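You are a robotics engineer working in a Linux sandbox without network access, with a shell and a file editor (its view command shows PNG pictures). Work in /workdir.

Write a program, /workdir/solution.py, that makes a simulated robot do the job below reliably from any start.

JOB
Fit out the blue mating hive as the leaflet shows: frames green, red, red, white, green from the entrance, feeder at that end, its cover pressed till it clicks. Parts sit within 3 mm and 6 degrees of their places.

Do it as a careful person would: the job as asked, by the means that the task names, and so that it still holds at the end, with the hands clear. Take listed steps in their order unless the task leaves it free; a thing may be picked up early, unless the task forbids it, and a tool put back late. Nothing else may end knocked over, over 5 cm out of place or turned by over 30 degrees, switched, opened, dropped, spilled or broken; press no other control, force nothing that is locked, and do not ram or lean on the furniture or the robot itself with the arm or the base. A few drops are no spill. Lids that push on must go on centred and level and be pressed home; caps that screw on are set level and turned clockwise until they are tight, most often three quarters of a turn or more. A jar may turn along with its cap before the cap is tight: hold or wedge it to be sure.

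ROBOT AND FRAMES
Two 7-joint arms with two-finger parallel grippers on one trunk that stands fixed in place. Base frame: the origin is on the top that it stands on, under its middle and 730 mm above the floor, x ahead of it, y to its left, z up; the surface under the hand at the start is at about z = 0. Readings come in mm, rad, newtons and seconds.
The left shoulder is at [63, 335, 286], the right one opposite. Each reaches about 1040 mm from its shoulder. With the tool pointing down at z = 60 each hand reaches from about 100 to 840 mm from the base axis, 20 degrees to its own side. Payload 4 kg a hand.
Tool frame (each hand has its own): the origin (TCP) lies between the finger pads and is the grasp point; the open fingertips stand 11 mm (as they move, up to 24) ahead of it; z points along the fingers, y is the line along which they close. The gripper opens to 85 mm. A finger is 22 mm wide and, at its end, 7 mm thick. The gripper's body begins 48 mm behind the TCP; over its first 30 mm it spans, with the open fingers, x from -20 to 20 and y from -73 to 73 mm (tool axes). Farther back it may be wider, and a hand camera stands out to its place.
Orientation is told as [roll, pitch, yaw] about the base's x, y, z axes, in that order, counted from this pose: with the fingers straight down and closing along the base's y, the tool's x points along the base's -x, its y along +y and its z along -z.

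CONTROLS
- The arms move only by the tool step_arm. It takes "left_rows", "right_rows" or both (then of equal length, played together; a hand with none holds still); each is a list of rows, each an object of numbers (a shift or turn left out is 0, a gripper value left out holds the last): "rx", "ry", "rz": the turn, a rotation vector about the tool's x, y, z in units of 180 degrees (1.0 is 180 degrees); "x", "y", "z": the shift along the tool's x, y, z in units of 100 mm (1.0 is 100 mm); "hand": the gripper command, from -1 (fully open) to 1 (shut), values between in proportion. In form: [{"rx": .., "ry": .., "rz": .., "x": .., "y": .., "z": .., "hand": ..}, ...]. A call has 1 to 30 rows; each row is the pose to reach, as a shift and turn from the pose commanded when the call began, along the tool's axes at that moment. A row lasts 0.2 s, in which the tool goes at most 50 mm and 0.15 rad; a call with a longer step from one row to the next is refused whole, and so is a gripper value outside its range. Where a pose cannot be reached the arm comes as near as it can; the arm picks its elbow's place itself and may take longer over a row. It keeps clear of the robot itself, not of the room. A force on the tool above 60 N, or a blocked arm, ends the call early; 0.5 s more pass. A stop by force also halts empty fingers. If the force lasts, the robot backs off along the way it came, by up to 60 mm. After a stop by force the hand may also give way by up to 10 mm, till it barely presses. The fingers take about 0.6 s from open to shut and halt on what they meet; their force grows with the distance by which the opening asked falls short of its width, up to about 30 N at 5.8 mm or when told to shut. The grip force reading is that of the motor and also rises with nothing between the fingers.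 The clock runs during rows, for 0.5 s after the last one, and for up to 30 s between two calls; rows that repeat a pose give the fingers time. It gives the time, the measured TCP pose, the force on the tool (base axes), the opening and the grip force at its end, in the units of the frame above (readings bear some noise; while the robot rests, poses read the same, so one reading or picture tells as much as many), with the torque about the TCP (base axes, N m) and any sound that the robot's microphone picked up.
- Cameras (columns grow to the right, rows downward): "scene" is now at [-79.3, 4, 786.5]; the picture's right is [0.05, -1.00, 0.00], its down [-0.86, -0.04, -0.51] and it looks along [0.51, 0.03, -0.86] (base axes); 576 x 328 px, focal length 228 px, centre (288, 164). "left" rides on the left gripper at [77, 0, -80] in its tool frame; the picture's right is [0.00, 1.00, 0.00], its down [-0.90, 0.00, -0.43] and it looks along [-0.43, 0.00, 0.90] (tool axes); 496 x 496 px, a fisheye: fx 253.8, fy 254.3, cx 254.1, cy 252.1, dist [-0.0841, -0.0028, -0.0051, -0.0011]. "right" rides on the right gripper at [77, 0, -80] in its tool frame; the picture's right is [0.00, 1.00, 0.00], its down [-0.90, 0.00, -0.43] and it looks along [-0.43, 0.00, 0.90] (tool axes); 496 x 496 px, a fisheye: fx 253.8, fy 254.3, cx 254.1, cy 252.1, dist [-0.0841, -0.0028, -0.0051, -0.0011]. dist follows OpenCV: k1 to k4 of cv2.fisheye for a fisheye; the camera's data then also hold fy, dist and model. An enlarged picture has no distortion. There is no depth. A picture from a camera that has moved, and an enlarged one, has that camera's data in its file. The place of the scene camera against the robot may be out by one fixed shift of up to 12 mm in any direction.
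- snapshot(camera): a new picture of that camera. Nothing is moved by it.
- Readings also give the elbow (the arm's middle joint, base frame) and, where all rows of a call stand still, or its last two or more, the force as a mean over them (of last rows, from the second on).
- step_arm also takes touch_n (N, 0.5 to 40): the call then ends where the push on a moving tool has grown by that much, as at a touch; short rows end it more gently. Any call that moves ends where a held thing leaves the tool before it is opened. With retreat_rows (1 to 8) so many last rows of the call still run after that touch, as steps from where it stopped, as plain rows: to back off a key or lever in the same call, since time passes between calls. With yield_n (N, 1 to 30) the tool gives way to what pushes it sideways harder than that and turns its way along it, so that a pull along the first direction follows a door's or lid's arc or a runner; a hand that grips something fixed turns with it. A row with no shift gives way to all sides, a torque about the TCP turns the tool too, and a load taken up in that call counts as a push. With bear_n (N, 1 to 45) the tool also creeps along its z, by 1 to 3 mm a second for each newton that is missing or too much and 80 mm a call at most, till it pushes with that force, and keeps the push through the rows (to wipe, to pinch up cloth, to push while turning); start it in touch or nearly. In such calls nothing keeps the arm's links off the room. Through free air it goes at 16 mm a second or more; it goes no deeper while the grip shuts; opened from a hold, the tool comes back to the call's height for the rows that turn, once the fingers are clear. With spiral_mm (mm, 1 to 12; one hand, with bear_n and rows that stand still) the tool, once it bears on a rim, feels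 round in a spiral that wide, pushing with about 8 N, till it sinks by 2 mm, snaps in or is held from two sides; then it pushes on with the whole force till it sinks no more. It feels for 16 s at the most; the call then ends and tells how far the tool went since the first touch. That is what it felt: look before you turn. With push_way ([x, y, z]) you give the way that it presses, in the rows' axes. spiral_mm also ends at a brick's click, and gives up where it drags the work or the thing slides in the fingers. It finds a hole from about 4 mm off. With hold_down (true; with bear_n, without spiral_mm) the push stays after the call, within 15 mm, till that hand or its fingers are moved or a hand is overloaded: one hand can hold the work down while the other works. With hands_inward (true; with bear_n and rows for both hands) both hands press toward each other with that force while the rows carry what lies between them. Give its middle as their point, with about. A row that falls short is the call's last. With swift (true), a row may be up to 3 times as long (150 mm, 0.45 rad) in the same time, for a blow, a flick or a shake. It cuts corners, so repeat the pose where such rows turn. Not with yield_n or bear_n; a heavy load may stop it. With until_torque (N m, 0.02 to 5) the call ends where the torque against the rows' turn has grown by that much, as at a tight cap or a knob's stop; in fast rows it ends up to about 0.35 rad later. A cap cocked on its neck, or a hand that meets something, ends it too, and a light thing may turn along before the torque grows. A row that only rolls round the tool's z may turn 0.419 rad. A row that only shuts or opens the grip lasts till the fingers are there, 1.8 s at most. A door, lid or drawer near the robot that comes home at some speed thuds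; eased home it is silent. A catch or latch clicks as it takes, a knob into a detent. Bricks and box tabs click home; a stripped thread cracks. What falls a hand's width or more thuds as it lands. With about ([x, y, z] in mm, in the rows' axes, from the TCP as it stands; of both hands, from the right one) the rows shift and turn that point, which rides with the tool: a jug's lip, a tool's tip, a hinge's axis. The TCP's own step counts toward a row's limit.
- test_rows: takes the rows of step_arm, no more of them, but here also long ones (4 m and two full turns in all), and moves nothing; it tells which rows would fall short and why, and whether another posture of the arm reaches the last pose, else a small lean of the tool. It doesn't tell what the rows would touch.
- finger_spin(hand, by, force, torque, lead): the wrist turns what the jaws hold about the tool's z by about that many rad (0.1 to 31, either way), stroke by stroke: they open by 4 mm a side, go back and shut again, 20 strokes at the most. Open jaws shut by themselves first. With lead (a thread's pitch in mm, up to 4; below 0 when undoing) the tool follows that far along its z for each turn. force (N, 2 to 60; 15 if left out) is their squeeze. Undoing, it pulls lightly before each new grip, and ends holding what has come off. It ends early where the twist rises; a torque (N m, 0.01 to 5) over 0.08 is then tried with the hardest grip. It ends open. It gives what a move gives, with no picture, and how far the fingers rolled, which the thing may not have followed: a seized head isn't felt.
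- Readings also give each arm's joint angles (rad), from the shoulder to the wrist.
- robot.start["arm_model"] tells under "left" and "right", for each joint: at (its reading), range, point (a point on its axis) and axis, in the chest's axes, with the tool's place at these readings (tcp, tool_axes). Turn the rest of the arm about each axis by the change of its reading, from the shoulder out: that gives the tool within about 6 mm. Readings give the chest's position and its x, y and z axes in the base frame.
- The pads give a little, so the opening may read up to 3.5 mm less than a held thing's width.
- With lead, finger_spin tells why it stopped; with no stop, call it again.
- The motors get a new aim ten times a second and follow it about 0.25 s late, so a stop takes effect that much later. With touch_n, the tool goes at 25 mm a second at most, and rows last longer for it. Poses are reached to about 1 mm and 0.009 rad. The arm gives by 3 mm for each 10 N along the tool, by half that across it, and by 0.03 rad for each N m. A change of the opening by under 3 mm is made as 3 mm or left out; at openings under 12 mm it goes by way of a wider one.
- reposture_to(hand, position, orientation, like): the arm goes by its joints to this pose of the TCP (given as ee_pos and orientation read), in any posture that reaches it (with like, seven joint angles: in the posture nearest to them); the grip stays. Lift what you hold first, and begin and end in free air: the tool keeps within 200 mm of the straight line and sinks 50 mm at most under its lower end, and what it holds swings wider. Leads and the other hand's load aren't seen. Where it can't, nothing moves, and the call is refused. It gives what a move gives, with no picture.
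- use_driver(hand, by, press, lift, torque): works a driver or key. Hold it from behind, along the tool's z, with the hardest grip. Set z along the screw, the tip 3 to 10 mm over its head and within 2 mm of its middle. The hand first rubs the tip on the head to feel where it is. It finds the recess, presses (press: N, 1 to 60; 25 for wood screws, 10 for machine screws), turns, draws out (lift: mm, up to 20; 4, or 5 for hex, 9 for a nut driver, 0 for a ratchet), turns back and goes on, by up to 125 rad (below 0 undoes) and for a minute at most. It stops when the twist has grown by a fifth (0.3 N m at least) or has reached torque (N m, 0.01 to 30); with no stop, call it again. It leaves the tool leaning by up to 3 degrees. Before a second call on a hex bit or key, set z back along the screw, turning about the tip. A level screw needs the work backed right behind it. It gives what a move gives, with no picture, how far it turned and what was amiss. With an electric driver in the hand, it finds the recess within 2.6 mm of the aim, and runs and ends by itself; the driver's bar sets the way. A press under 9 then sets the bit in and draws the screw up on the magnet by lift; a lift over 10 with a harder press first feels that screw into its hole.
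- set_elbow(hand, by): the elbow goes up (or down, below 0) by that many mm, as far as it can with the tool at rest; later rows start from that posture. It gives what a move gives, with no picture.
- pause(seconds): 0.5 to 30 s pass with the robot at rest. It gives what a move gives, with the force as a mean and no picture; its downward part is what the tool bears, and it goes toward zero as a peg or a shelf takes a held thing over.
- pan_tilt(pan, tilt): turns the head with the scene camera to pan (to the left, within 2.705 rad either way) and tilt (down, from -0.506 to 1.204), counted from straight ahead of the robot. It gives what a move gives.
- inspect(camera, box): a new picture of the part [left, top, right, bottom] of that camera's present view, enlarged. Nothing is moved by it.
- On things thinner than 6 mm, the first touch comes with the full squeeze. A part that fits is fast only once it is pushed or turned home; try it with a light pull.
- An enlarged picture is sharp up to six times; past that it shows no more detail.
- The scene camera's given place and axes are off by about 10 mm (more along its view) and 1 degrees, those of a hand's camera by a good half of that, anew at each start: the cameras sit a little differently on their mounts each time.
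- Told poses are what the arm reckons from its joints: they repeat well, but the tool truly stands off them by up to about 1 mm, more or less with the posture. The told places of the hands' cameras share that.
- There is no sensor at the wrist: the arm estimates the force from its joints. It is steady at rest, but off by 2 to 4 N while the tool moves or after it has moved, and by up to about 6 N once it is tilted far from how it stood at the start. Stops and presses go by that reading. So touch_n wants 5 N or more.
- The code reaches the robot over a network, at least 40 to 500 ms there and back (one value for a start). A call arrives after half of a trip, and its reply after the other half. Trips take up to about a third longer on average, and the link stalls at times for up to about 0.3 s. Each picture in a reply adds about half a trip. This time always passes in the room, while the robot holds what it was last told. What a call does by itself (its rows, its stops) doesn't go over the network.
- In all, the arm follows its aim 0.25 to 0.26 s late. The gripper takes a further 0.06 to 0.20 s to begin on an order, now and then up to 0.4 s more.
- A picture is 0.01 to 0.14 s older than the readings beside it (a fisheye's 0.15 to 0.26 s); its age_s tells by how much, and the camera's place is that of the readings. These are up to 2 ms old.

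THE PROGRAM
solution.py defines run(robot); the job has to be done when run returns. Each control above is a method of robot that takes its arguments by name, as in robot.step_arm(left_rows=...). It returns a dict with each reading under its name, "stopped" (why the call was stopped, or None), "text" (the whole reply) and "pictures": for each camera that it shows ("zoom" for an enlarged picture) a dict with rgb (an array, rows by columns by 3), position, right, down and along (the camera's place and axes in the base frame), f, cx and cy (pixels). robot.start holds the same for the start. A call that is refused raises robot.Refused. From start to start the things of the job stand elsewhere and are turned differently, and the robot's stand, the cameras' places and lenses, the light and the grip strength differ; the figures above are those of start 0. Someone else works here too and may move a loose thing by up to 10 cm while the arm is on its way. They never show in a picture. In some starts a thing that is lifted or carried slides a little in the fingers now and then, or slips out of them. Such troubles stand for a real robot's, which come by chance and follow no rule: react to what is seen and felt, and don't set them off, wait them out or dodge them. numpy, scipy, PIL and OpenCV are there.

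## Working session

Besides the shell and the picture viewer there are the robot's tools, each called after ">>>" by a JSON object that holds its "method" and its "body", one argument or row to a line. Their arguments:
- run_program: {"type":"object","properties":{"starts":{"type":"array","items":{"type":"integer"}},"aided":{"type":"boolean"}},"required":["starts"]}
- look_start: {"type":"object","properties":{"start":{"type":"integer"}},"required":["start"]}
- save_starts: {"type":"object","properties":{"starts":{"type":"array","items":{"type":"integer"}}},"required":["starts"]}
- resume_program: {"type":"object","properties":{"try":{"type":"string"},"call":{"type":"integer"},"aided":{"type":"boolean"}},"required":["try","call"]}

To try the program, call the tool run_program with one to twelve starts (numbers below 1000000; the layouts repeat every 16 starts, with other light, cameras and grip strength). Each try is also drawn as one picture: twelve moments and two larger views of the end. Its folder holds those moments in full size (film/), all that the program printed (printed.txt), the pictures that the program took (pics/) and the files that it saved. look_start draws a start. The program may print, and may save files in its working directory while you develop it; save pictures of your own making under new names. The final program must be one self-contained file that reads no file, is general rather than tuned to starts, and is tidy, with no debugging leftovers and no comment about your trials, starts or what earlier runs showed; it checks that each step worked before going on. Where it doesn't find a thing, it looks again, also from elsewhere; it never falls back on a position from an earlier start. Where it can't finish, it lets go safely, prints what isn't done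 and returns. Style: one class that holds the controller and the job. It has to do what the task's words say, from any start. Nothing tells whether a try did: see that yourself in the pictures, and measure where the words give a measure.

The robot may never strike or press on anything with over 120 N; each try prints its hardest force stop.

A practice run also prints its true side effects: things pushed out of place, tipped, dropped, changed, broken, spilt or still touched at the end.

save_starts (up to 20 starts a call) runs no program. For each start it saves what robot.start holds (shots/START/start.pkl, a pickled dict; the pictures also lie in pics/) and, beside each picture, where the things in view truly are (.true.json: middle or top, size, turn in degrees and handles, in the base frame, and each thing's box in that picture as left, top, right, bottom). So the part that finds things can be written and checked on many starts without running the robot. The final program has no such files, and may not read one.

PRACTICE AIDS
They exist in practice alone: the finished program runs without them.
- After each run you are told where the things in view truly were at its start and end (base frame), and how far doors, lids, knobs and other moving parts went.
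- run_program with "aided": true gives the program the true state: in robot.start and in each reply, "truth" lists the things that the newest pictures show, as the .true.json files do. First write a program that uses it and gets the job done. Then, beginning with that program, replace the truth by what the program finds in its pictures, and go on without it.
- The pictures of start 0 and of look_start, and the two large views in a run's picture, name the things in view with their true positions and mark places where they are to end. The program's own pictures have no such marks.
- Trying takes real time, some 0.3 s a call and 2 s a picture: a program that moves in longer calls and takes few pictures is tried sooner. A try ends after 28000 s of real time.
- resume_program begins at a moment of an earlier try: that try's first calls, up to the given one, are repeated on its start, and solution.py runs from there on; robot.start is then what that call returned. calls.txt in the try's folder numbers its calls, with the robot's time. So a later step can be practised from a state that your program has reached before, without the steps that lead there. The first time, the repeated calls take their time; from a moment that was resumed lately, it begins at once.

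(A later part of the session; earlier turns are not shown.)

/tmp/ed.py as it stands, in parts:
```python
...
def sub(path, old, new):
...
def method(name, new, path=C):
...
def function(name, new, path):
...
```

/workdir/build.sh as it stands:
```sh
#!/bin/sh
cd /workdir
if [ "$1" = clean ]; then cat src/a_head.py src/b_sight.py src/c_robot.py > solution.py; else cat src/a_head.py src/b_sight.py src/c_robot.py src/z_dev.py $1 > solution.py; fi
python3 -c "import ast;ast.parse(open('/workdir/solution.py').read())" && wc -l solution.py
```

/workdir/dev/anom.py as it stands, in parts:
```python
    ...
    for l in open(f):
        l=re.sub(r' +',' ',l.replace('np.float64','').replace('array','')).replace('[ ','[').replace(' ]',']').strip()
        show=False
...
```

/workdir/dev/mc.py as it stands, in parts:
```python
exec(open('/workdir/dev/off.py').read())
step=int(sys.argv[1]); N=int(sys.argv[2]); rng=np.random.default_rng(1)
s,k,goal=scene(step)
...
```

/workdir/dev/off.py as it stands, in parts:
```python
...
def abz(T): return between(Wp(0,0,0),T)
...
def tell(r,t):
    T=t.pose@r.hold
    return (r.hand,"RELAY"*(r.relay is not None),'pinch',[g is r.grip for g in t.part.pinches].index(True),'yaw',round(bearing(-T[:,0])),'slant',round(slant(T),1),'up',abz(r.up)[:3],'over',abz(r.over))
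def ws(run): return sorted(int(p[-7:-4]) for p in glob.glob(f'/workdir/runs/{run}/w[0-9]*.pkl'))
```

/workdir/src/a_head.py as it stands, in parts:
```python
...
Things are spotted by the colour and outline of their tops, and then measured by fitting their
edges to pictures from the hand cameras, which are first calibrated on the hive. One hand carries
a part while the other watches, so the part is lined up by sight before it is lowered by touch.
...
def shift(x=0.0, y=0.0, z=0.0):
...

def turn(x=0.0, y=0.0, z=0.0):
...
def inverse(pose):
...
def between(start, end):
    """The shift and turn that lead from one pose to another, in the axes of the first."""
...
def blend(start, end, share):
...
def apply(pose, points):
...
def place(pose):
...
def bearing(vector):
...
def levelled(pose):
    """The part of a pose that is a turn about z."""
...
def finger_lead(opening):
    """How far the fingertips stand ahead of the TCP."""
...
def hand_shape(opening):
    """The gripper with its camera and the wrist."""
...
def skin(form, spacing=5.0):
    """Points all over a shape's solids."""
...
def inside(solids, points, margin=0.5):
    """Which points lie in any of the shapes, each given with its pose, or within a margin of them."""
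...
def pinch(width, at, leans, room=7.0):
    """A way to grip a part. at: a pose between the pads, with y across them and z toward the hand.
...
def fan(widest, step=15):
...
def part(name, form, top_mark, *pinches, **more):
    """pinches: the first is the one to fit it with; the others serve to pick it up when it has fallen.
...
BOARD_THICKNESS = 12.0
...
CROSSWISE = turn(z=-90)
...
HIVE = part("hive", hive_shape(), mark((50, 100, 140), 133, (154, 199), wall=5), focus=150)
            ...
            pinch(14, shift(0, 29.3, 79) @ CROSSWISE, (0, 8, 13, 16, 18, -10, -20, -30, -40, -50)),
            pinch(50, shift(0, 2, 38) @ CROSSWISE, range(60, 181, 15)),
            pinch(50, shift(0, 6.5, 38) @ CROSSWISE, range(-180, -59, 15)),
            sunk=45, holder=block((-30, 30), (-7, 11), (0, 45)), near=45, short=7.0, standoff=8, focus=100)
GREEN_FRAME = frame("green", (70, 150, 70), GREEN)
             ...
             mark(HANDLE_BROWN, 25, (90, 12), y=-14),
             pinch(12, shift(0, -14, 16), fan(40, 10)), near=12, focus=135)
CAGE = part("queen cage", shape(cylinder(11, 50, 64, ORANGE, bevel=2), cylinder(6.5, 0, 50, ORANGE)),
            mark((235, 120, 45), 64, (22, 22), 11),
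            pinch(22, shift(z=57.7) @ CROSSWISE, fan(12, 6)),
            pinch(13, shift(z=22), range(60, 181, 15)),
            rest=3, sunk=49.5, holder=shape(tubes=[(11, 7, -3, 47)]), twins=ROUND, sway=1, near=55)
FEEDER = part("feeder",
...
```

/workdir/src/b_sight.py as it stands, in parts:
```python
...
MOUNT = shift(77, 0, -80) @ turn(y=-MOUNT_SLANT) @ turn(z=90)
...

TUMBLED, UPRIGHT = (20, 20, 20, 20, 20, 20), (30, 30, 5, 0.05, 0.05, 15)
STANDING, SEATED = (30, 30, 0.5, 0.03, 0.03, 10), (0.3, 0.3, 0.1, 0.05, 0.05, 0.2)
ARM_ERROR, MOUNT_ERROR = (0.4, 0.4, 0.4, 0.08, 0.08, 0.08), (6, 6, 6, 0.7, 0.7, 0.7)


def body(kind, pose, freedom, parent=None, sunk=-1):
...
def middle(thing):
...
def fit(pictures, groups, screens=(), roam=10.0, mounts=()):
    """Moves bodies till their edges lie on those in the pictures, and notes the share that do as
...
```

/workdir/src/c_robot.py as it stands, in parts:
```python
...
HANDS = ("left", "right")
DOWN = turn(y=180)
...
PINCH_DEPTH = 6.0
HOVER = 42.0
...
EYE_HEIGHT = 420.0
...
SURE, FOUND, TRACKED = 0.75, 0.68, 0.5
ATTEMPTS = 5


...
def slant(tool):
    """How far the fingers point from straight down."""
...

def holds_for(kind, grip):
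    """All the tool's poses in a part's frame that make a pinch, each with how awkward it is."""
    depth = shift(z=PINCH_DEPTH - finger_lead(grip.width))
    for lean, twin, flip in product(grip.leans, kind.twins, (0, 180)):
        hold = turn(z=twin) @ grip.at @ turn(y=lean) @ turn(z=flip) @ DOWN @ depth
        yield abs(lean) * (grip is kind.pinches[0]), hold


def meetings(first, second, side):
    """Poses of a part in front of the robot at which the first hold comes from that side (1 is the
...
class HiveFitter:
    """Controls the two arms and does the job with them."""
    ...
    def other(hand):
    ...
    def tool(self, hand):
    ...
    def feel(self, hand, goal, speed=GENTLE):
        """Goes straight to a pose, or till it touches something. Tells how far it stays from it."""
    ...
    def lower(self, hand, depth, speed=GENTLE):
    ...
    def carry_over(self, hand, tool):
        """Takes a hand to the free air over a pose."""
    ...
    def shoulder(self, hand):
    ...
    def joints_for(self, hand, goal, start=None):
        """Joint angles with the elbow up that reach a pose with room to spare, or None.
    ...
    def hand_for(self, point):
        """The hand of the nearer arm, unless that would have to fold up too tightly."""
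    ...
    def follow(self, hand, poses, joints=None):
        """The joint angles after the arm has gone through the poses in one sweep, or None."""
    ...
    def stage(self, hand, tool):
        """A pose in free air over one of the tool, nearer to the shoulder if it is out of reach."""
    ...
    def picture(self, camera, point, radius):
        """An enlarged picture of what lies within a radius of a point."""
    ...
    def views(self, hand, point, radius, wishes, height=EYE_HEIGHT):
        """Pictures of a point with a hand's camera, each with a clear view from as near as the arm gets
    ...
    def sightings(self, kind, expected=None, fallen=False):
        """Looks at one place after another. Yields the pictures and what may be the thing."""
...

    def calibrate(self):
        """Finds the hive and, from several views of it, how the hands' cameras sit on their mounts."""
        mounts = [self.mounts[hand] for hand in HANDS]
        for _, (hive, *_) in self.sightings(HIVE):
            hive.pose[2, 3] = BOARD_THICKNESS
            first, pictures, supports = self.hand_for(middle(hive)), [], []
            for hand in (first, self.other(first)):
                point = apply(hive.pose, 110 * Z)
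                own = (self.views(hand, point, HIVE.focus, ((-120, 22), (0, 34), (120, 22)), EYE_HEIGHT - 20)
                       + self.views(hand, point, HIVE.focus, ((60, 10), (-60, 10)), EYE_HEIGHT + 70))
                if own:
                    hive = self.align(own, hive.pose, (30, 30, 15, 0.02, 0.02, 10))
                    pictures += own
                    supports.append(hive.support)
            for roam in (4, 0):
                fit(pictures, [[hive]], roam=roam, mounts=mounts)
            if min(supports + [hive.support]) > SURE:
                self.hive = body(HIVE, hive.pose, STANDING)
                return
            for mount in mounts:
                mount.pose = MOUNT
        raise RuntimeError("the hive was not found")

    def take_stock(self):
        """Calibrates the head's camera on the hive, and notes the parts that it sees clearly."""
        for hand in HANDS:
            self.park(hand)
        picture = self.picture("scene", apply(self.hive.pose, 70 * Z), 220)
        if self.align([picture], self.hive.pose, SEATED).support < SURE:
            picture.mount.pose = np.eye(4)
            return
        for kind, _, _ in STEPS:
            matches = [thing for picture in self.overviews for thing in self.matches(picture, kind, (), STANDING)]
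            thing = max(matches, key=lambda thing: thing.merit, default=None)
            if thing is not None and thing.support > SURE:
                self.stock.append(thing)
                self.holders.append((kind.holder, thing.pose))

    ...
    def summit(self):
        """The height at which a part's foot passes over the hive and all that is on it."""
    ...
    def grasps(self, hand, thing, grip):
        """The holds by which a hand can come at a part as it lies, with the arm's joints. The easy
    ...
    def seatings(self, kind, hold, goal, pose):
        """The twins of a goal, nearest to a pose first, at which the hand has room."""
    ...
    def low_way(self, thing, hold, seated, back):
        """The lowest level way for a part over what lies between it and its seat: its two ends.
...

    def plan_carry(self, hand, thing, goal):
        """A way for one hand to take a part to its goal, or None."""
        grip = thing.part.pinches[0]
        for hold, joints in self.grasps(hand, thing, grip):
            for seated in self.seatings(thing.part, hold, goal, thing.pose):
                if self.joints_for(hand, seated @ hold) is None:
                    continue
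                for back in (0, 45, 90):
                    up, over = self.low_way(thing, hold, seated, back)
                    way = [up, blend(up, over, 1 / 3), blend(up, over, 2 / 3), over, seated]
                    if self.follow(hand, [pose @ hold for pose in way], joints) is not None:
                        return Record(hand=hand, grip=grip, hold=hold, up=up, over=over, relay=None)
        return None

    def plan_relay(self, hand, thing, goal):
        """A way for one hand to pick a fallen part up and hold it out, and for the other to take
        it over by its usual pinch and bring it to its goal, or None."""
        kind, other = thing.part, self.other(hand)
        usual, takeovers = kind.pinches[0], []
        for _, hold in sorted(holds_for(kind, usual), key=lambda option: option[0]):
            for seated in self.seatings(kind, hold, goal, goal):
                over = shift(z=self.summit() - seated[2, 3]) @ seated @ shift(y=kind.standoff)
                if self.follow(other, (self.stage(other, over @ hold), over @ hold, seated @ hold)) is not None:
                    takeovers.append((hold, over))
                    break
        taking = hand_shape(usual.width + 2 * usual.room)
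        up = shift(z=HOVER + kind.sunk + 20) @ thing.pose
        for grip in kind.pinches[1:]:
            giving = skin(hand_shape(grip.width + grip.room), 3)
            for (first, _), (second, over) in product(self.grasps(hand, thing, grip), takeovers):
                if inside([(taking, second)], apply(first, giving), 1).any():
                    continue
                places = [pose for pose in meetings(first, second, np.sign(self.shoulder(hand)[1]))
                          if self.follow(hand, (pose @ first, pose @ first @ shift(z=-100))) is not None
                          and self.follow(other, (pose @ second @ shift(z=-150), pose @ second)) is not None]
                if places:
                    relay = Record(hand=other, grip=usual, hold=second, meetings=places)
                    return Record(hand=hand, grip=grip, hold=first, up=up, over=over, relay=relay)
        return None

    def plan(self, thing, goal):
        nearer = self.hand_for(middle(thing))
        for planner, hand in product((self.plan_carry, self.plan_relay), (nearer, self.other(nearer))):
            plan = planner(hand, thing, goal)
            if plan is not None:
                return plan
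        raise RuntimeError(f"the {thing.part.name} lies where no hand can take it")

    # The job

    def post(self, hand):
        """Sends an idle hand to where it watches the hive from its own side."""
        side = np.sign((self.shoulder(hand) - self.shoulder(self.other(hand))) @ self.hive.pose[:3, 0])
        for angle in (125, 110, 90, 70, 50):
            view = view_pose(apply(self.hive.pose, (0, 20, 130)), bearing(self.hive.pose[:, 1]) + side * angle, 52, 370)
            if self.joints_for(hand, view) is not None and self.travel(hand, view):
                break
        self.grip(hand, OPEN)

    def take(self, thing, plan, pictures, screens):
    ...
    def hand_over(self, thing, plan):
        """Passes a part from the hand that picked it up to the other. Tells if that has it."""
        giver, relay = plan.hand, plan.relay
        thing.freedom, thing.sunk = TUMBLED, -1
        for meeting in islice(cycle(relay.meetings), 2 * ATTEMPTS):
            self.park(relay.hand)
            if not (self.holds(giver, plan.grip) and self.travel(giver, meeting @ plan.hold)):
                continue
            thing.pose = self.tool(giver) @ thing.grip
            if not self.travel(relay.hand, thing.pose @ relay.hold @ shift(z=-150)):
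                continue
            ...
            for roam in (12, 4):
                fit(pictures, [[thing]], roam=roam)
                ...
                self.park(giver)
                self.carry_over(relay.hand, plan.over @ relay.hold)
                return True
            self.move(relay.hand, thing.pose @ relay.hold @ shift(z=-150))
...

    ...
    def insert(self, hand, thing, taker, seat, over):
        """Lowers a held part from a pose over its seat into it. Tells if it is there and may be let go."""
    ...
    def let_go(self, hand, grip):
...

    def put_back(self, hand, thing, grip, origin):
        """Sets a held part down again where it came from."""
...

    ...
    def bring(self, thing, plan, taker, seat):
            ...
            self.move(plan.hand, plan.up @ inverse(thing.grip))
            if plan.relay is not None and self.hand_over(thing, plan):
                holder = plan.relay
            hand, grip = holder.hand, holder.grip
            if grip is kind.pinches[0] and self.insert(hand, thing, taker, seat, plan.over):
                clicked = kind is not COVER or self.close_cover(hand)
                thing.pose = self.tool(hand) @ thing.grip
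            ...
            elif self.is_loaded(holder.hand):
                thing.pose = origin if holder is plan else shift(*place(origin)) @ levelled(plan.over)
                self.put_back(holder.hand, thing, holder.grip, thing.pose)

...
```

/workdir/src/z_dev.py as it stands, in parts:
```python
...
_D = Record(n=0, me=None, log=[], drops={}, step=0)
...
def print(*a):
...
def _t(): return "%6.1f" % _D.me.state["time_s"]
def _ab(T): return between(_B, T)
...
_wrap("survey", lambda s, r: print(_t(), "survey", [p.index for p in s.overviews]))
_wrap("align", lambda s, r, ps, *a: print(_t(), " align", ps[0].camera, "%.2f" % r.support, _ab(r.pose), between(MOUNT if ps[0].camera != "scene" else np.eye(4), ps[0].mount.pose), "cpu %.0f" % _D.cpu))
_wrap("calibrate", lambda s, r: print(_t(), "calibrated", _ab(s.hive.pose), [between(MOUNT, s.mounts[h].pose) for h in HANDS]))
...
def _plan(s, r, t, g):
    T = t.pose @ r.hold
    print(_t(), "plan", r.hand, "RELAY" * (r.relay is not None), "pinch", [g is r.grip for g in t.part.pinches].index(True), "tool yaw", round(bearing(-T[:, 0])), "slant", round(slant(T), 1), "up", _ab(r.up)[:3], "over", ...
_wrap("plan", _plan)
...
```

```bash
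cd /workdir; cp -r src src_v16; cat > /tmp/e3.py <<'EOF'
exec(open('/tmp/ed.py').read())
method('plan_carry','''
    def plan_carry(self, hand, thing, goal):
        """A way for one hand to take a part to its goal, or None."""
        grip = thing.part.pinches[0]
        for hold, joints in self.grasps(hand, thing, grip):
            for seated in self.seatings(thing.part, hold, goal, thing.pose):
                if self.joints_for(hand, seated @ hold) is None:
                    continue
                for back in (0, 45, 90):
                    up, over = self.low_way(thing, hold, seated, back)
                    way = [up, blend(up, over, 1 / 3), blend(up, over, 2 / 3), over, seated]
                    if self.follow(hand, [pose @ hold for pose in way], joints) is not None:
                        return Record(hand=hand, grip=grip, hold=hold, up=up, over=over, relay=None)
        return None

    def deliveries(self, hand, kind, goal):
        """The ways in which a hand that has a part by its usual pinch can bring it down on its goal."""
        for _, hold in holds_for(kind, kind.pinches[0]):
            for seated in self.seatings(kind, hold, goal, goal):
                over = shift(z=self.summit() - seated[2, 3]) @ seated @ shift(y=kind.standoff)
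                if self.follow(hand, (self.stage(hand, over @ hold), over @ hold, seated @ hold)) is not None:
                    yield Record(hand=hand, grip=kind.pinches[0], hold=hold, over=over)
                    break
''')
method('plan_relay','''
    def plan_relay(self, kind, giver, options):
        """A chain of hand-overs that starts at the giver and has one link out of each list of options.
        Returns the first link, which tells where the hands can meet and what follows, or None."""
        giving = skin(hand_shape(giver.grip.width + giver.grip.room), 3)
        points = np.vstack([apply(giver.hold, giving), skin(kind.shape, 3)])
        for taker in options[0]:
            first, second = giver.hold, taker.hold
            taking = hand_shape(taker.grip.width + 2 * taker.grip.room)
            if taker.hand == giver.hand or any(inside([(taking, second @ shift(z=-back))], points, 1).any()
                                               for back in (0, HOVER / 2, HOVER)):
                continue
            places = [pose for pose in meetings(first, second, np.sign(self.shoulder(giver.hand)[1]))
                      if self.follow(giver.hand, (pose @ first, pose @ first @ shift(z=-100))) is not None
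                      and self.follow(taker.hand, (pose @ second @ shift(z=-150), pose @ second)) is not None]
            if len(places) > 1:
                relay = self.plan_relay(kind, taker, options[1:]) if options[1:] else None
                if relay or not options[1:]:
                    return Record(**vars(taker), meetings=places, relay=relay)
        return None
''')
method('plan','''
    def plan(self, thing, goal):
        """How to bring a part to its goal: with one hand or, if it has fallen over, from hand to hand."""
        kind, nearer = thing.part, self.hand_for(middle(thing))
        hands = nearer, self.other(nearer)
        for plan in filter(None, (self.plan_carry(hand, thing, goal) for hand in hands)):
            return plan
        up = shift(z=HOVER + max(thing.sunk, 30)) @ thing.pose
        picks = [Record(hand=hand, grip=grip, hold=hold, up=up) for hand, grip in product(hands, kind.pinches)
                 for hold, _ in self.grasps(hand, thing, grip)]
        passes = [Record(hand=hand, grip=grip, hold=hold) for hand, grip in product(hands, kind.pinches[1:])
                  for _, hold in holds_for(kind, grip)]
        ends = [end for hand in hands for end in self.deliveries(hand, kind, goal)]
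        for options, pick in product(([ends], [passes, ends]), picks):
            pick.relay = self.plan_relay(kind, pick, options)
            if pick.relay:
                return pick
        raise RuntimeError(f"the {kind.name} lies where no hand can take it")
''')
function('holds_for','''
def holds_for(kind, grip):
    """All the tool's poses in a part's frame that make a pinch, each with how awkward it is."""
    depth = shift(z=PINCH_DEPTH - finger_lead(grip.width))
    for lean, twin, flip in product(sorted(grip.leans, key=abs), kind.twins, (0, 180)):
        hold = turn(z=twin) @ grip.at @ turn(y=lean) @ turn(z=flip) @ DOWN @ depth
        yield abs(lean) * (grip is kind.pinches[0]), hold
''',C)
sub(A,'''            pinch(50, shift(0, 2, 38) @ CROSSWISE, range(60, 181, 15)),
            pinch(50, shift(0, 6.5, 38) @ CROSSWISE, range(-180, -59, 15)),
''','''            *(pinch(50, shift(0, y, z) @ CROSSWISE @ turn(y=lean), fan(60), room)
              for room in (7, 3.5) for z in (38, 14, 60, 80) for y, lean in ((2, 120), (6.5, -120))),
            *(pinch(width, shift(0, 21, 79) @ turn(x=-90) @ turn(z=yaw), fan(60), 4)
              for width, yaw in ((14, 90), (18, 0))),
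            *(pinch(4, shift(side * 17, 2, z) @ turn(y=side * 90), fan(45), 5) for side in (-1, 1) for z in (20, 50)),
''')
sub(A,'''            pinch(13, shift(z=22), range(60, 181, 15)),
''','''            *(pinch(13, shift(z=z), range(60, 181, 15), room) for room in (7, 4) for z in (22, 8, 36)),
            pinch(22, shift(z=57), range(45, 121, 15), 4),
''')
sub(A,'''             pinch(12, shift(0, -14, 16), fan(40, 10)), near=12, focus=135)''','''             pinch(12, shift(0, -14, 16), fan(40, 10)),
             *(pinch(7, turn(z=yaw) @ shift(0, half - 12, 3.5) @ turn(x=-90), fan(30))
               for yaw, half in ((0, 94.5), (90, 72), (180, 94.5), (270, 72))),
             near=12, focus=135)''')
sub(C,'''                self.carry_over(relay.hand, plan.over @ relay.hold)
''','')
sub(C,'''            if plan.relay is not None and self.hand_over(thing, plan):
                holder = plan.relay
            hand, grip = holder.hand, holder.grip
            if grip is kind.pinches[0] and self.insert(hand, thing, taker, seat, plan.over):
''','''            while holder.relay and self.hand_over(thing, holder):
                holder = holder.relay
            hand, grip = holder.hand, holder.grip
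            if plan.relay and not holder.relay:
                self.carry_over(hand, holder.over @ holder.hold)
            if not holder.relay and self.insert(hand, thing, taker, seat, holder.over):
''')
sub(C,'''                thing.pose = origin if holder is plan else shift(*place(origin)) @ levelled(plan.over)
''','''                thing.pose = origin
''')
sub(D,'''    print(_t(), "plan", r.hand, "RELAY" * (r.relay is not None), "pinch", [g is r.grip for g in t.part.pinches].index(True), "tool yaw", round(bearing(-T[:, 0])), "slant", round(slant(T), 1), "up", _ab(r.up)[:3], "over", _ab(r.over), "cpu %.0f" % _D.cpu)''',
'''    chain = [r]
    while chain[-1].relay: chain.append(chain[-1].relay)
    print(_t(), "plan", r.hand, "RELAY" * (len(chain) - 1), "pinch", [[g is c.grip for g in t.part.pinches].index(True) for c in chain], "tool yaw", round(bearing(-T[:, 0])), "slant", round(slant(T), 1), "up", _ab(r.up)[:3], "over", _ab(chain[-1].over), "cpu %.0f" % _D.cpu)''')
sub('/workdir/dev/off.py','''    return (r.hand,"RELAY"*(r.relay is not None),'pinch',[g is r.grip for g in t.part.pinches].index(True),'yaw',round(bearing(-T[:,0])),'slant',round(slant(T),1),'up',abz(r.up)[:3],'over',abz(r.over))''',
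'''    chain=[r]
    while chain[-1].relay: chain.append(chain[-1].relay)
    return (r.hand,"RELAY"*(len(chain)-1),'pinch',[[g is c.grip for g in t.part.pinches].index(True) for c in chain],'yaw',round(bearing(-T[:,0])),'slant',round(slant(T),1),'up',abz(r.up)[:3],'over',abz(chain[-1].over))''')
EOF
python3 /tmp/e3.py
(timeout 550 python3 dev/mc.py 0 30 113304 > /tmp/mc0.txt &) ; timeout 550 python3 dev/mc.py 7 20 2 > /tmp/mc7.txt; sleep 20; cat /tmp/mc0.txt /tmp/mc7.txt | sed "s/np.float64//g; s/[',]//g"
```

```text
entrance gate [[0.8 -0.6 0.0] [0.0 1.0 0.0] [-0.0 -0.1 -1.0] [-0.0 -0.95 0.32] [-0.8 -0.6 0.0]]
1 [274. 120.] axis 49 (right RELAY pinch [6 0] yaw -176 slant (0.0) 12) 8s
4 [320.  92.] axis -17 None 4s
3 [266. 128.] axis 65 (right RELAY pinch [5 0] yaw -160 slant (3.4) 11) 4s
3 [340.  87.] axis -88 None 3s
0 [315. 112.] axis -66 (right RELAY pinch [21 0] yaw -120 slant (39.4) 13) 2s
4 [266. 114.] axis -138 None 2s
1 [408.  59.] axis 3 (right RELAYRELAY pinch [17 1 0] yaw 138 slant (15.0) 10) 6s
1 [279. 106.] axis 50 (right RELAY pinch [18 0] yaw 95 slant (0.0) 12) 8s
1 [364.  65.] axis -37 (right RELAYRELAY pinch [17 1 0] yaw 98 slant (15.0) 10) 4s
4 [313. 120.] axis -46 None 4s
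3 [351.  69.] axis 123 None 4s
3 [300. 114.] axis -148 (right RELAY pinch [3 0] yaw -13 slant (11.6) 11) 5s
1 [384.  56.] axis 18 None 5s
4 [308. 139.] axis 153 None 2s
4 [325.  98.] axis -45 None 3s
3 [257. 126.] axis -121 (right RELAY pinch [1 0] yaw -166 slant (11.6) 11) 7s
0 [329.  81.] axis 148 None 2s
3 [258. 121.] axis 95 (right RELAY pinch [3 0] yaw -130 slant (11.6) 11) 5s
3 [345.  44.] axis 87 None 3s
4 [256. 146.] axis 32 (right RELAY pinch [19 0] yaw 6 slant (46.1) 10) 3s
3 [293. 117.] axis 63 (right RELAY pinch [5 0] yaw -162 slant (3.4) 11) 4s
1 [247. 104.] axis 37 (right RELAY pinch [18 0] yaw 82 slant (0.0) 12) 6s
3 [316. 130.] axis -63 (right RELAY pinch [1 0] yaw 72 slant (11.6) 11) 8s
1 [320.  98.] axis -42 (right RELAY pinch [4 0] yaw -87 slant (0.0) 12) 6s
4 [357. 146.] axis -167 None 2s
4 [262. 130.] axis 72 (right RELAY pinch [19 0] yaw 27 slant (36.9) 4) 2s
1 [317. 123.] axis 41 (right RELAYRELAY pinch [17 1 0] yaw 176 slant (15.0) 10) 7s
1 [353.  73.] axis 173 None 4s
3 [309.  96.] axis -18 None 3s
1 [335.  84.] axis -26 (right RELAY pinch [18 0] yaw -161 slant (0.0) 5) 5s
0.5666666666666667
queen cage [[0.0 0.0 1.0] [-0.0 0.0 -1.0] [-1.0 0.0 0.1] [-1.0 0.0 0.0]]
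2 [247. -64.] axis 38 None 6s
2 [234.  36.] axis 103 None 6s
2 [324.  -7.] axis -94 None 6s
2 [353.  -9.] axis -132 None 6s
2 [271.  -9.] axis -69 None 6s
2 [260. -42.] axis -85 None 8s
2 [372.  23.] axis -80 None 7s
2 [341.  27.] axis 71 None 7s
2 [386.  -8.] axis -180 (right RELAY pinch [7 0] yaw -45 slant (5.7) 12) 6s
2 [356. -23.] axis 118 None 6s
2 [260.  53.] axis -173 None 6s
2 [348. -44.] axis -97 None 7s
2 [355.  -8.] axis -51 (right RELAY pinch [7 0] yaw -96 slant (9.3) 11) 7s
2 [400. -19.] axis 57 (right RELAY pinch [1 0] yaw -168 slant (9.3) 11) 7s
2 [411. -24.] axis 139 (right RELAY pinch [3 0] yaw 94 slant (9.3) 11) 6s
2 [353.   6.] axis -81 None 7s
2 [324. -45.] axis 78 None 6s
2 [351. -30.] axis -176 (right RELAY pinch [3 0] yaw -41 slant (5.7) 12) 7s
2 [343.  19.] axis 87 None 7s
2 [424.  29.] axis -93 (right RELAY pinch [2 0] yaw 42 slant (9.3) 11) 7s
0.3
```

```bash
cd /workdir; cat > /tmp/e4.py <<'EOF'
exec(open('/tmp/ed.py').read())
method('put_back','''
    def put_back(self, hand, thing, grip, tool):
        """Sets a held part down again, with the tool about where it was when the part was picked up."""
        depth = HOVER + thing.part.sunk + 10
        above = shift(z=depth) @ tool
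        self.carry_over(hand, above)
        if self.feel(hand, above) < 4.5:
            self.lower(hand, depth + 3)
        thing.pose = self.tool(hand) @ thing.grip
        self.let_go(hand, grip)
''')
sub(C,'''                thing.pose = origin
                self.put_back(holder.hand, thing, holder.grip, thing.pose)
''','''                hold = inverse(thing.grip) if holder is plan else plan.hold
                self.put_back(holder.hand, thing, holder.grip, origin @ hold)
''')
method('align','''
    def align(self, pictures, guesses, freedom):
        """Fits the hive and the mounts of the cameras that took the pictures. Each guess is a pose of
        the hive, a shift of the cameras along their views, and a roam. The best one is kept."""
        mounts = [mount for mount in self.mounts.values() if any(mount is picture.mount for picture in pictures)]
        starts, results = [mount.pose for mount in mounts], []
        for pose, depth, roam in guesses:
            hive = body(HIVE, pose, freedom)
            for mount, start in zip(mounts, starts):
                mount.pose = start @ shift(z=depth)
            for share in (1, 0.4, 0.15):
                fit(pictures, [[hive]], roam=share * roam, mounts=mounts)
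            results.append((hive, [mount.pose for mount in mounts]))
        hive, poses = max(results, key=lambda result: result[0].evidence)
        for mount, pose in zip(mounts, poses):
            mount.pose = pose
        return hive
''')
method('calibrate','''
    def calibrate(self):
        """Finds the hive and, from several views of it, how the hands' cameras sit on their mounts."""
        for _, (hive, *_) in self.sightings(HIVE):
            hive.pose[2, 3] = BOARD_THICKNESS
            first, pictures, supports = self.hand_for(middle(hive)), [], []
            for hand in (first, self.other(first)):
                point = apply(hive.pose, 110 * Z)
                own = (self.views(hand, point, HIVE.focus, ((-120, 22), (0, 34), (120, 22)), EYE_HEIGHT - 20)
                       + self.views(hand, point, HIVE.focus, ((60, 10), (-60, 10)), EYE_HEIGHT + 70))
                pictures += own
                hive = self.align(own, product([hive.pose], DEPTH_GUESSES, (12, 36)), LEVEL)
                hive = self.align(pictures, [(hive.pose @ turn(z=flip), 0, 6) for flip in (0, 180)], LEVEL)
                supports.append(hive.support)
            if min(supports) > SURE:
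                self.hive = body(HIVE, hive.pose, STANDING)
                return
            for hand in HANDS:
                self.mounts[hand].pose = MOUNT
        raise RuntimeError("the hive was not found")
''')
sub(C,'''        if self.align([picture], self.hive.pose, SEATED).support < SURE:''','''        if self.align([picture], product([self.hive.pose], DEPTH_GUESSES, (12, 36)), SEATED).support < SURE:''')
sub(C,'''ATTEMPTS = 5
''','''DEPTH_GUESSES = range(-24, 25, 8)
ATTEMPTS = 5
''')
sub(B,'''TUMBLED, UPRIGHT = (20, 20, 20, 20, 20, 20), (30, 30, 5, 0.05, 0.05, 15)
STANDING, SEATED = (30, 30, 0.5, 0.03, 0.03, 10), (0.3, 0.3, 0.1, 0.05, 0.05, 0.2)
ARM_ERROR, MOUNT_ERROR = (0.4, 0.4, 0.4, 0.08, 0.08, 0.08), (6, 6, 6, 0.7, 0.7, 0.7)
''','''TUMBLED = 20, 20, 20, 20, 20, 20
LEVEL = 30, 30, 15, 0.02, 0.02, 10
UPRIGHT = 30, 30, 5, 0.05, 0.05, 15
STANDING = 30, 30, 0.5, 0.03, 0.03, 10
SEATED = 0.3, 0.3, 0.1, 0.05, 0.05, 0.2
ARM_ERROR = 0.4, 0.4, 0.4, 0.08, 0.08, 0.08
MOUNT_ERROR = 6, 6, 6, 0.7, 0.7, 0.7
''')
sub(D,'''" align", ps[0].camera, "%.2f" % r.support, _ab(r.pose), between(MOUNT if ps[0].camera != "scene" else np.eye(4), ps[0].mount.pose)''','''" align", ps[-1].camera, "%.2f" % r.support, _ab(r.pose), between(MOUNT if ps[-1].camera != "scene" else np.eye(4), ps[-1].mount.pose)''')
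EOF
python3 /tmp/e4.py
cat > dev/x_cal.py <<'EOF'

HiveFitter.fit_part = lambda *a: None
EOF
./build.sh dev/x_cal.py
```

```text
1595 solution.py
```

```bash
cd /workdir; cat > /tmp/e5.py <<'EOF'
exec(open('/tmp/ed.py').read())
method('calibrate','''
    def calibrate(self):
        """Finds the hive and, from several views of it, how the hands' cameras sit on their mounts."""
        def either_way(pictures, pose):
            return self.align(pictures, [(pose @ turn(z=flip), 0, 6) for flip in (0, 180)], LEVEL)

        for _, (hive, *_) in self.sightings(HIVE):
            hive.pose[2, 3] = BOARD_THICKNESS
            first, pictures, supports = self.hand_for(middle(hive)), [], []
            for hand in (first, self.other(first)):
                point = apply(hive.pose, 110 * Z)
                own = (self.views(hand, point, HIVE.focus, ((-120, 22), (0, 34), (120, 22)), EYE_HEIGHT - 20)
                       + self.views(hand, point, HIVE.focus, ((60, 10), (-60, 10)), EYE_HEIGHT + 70))
                hive = either_way(own, self.align(own, product([hive.pose], DEPTH_GUESSES, (12, 36)), LEVEL).pose)
                pictures += own
                supports.append(hive.support)
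            if min(supports) > FOUND:
                self.hive = body(HIVE, either_way(pictures, hive.pose).pose, STANDING)
                return
            for hand in HANDS:
                self.mounts[hand].pose = MOUNT
        raise RuntimeError("the hive was not found")
''')
sub(C,'if min(supports) > FOUND:','if min(supports) > SURE:')
EOF
python3 /tmp/e5.py; ./build.sh dev/x_cal.py
```

```text
1597 solution.py
```

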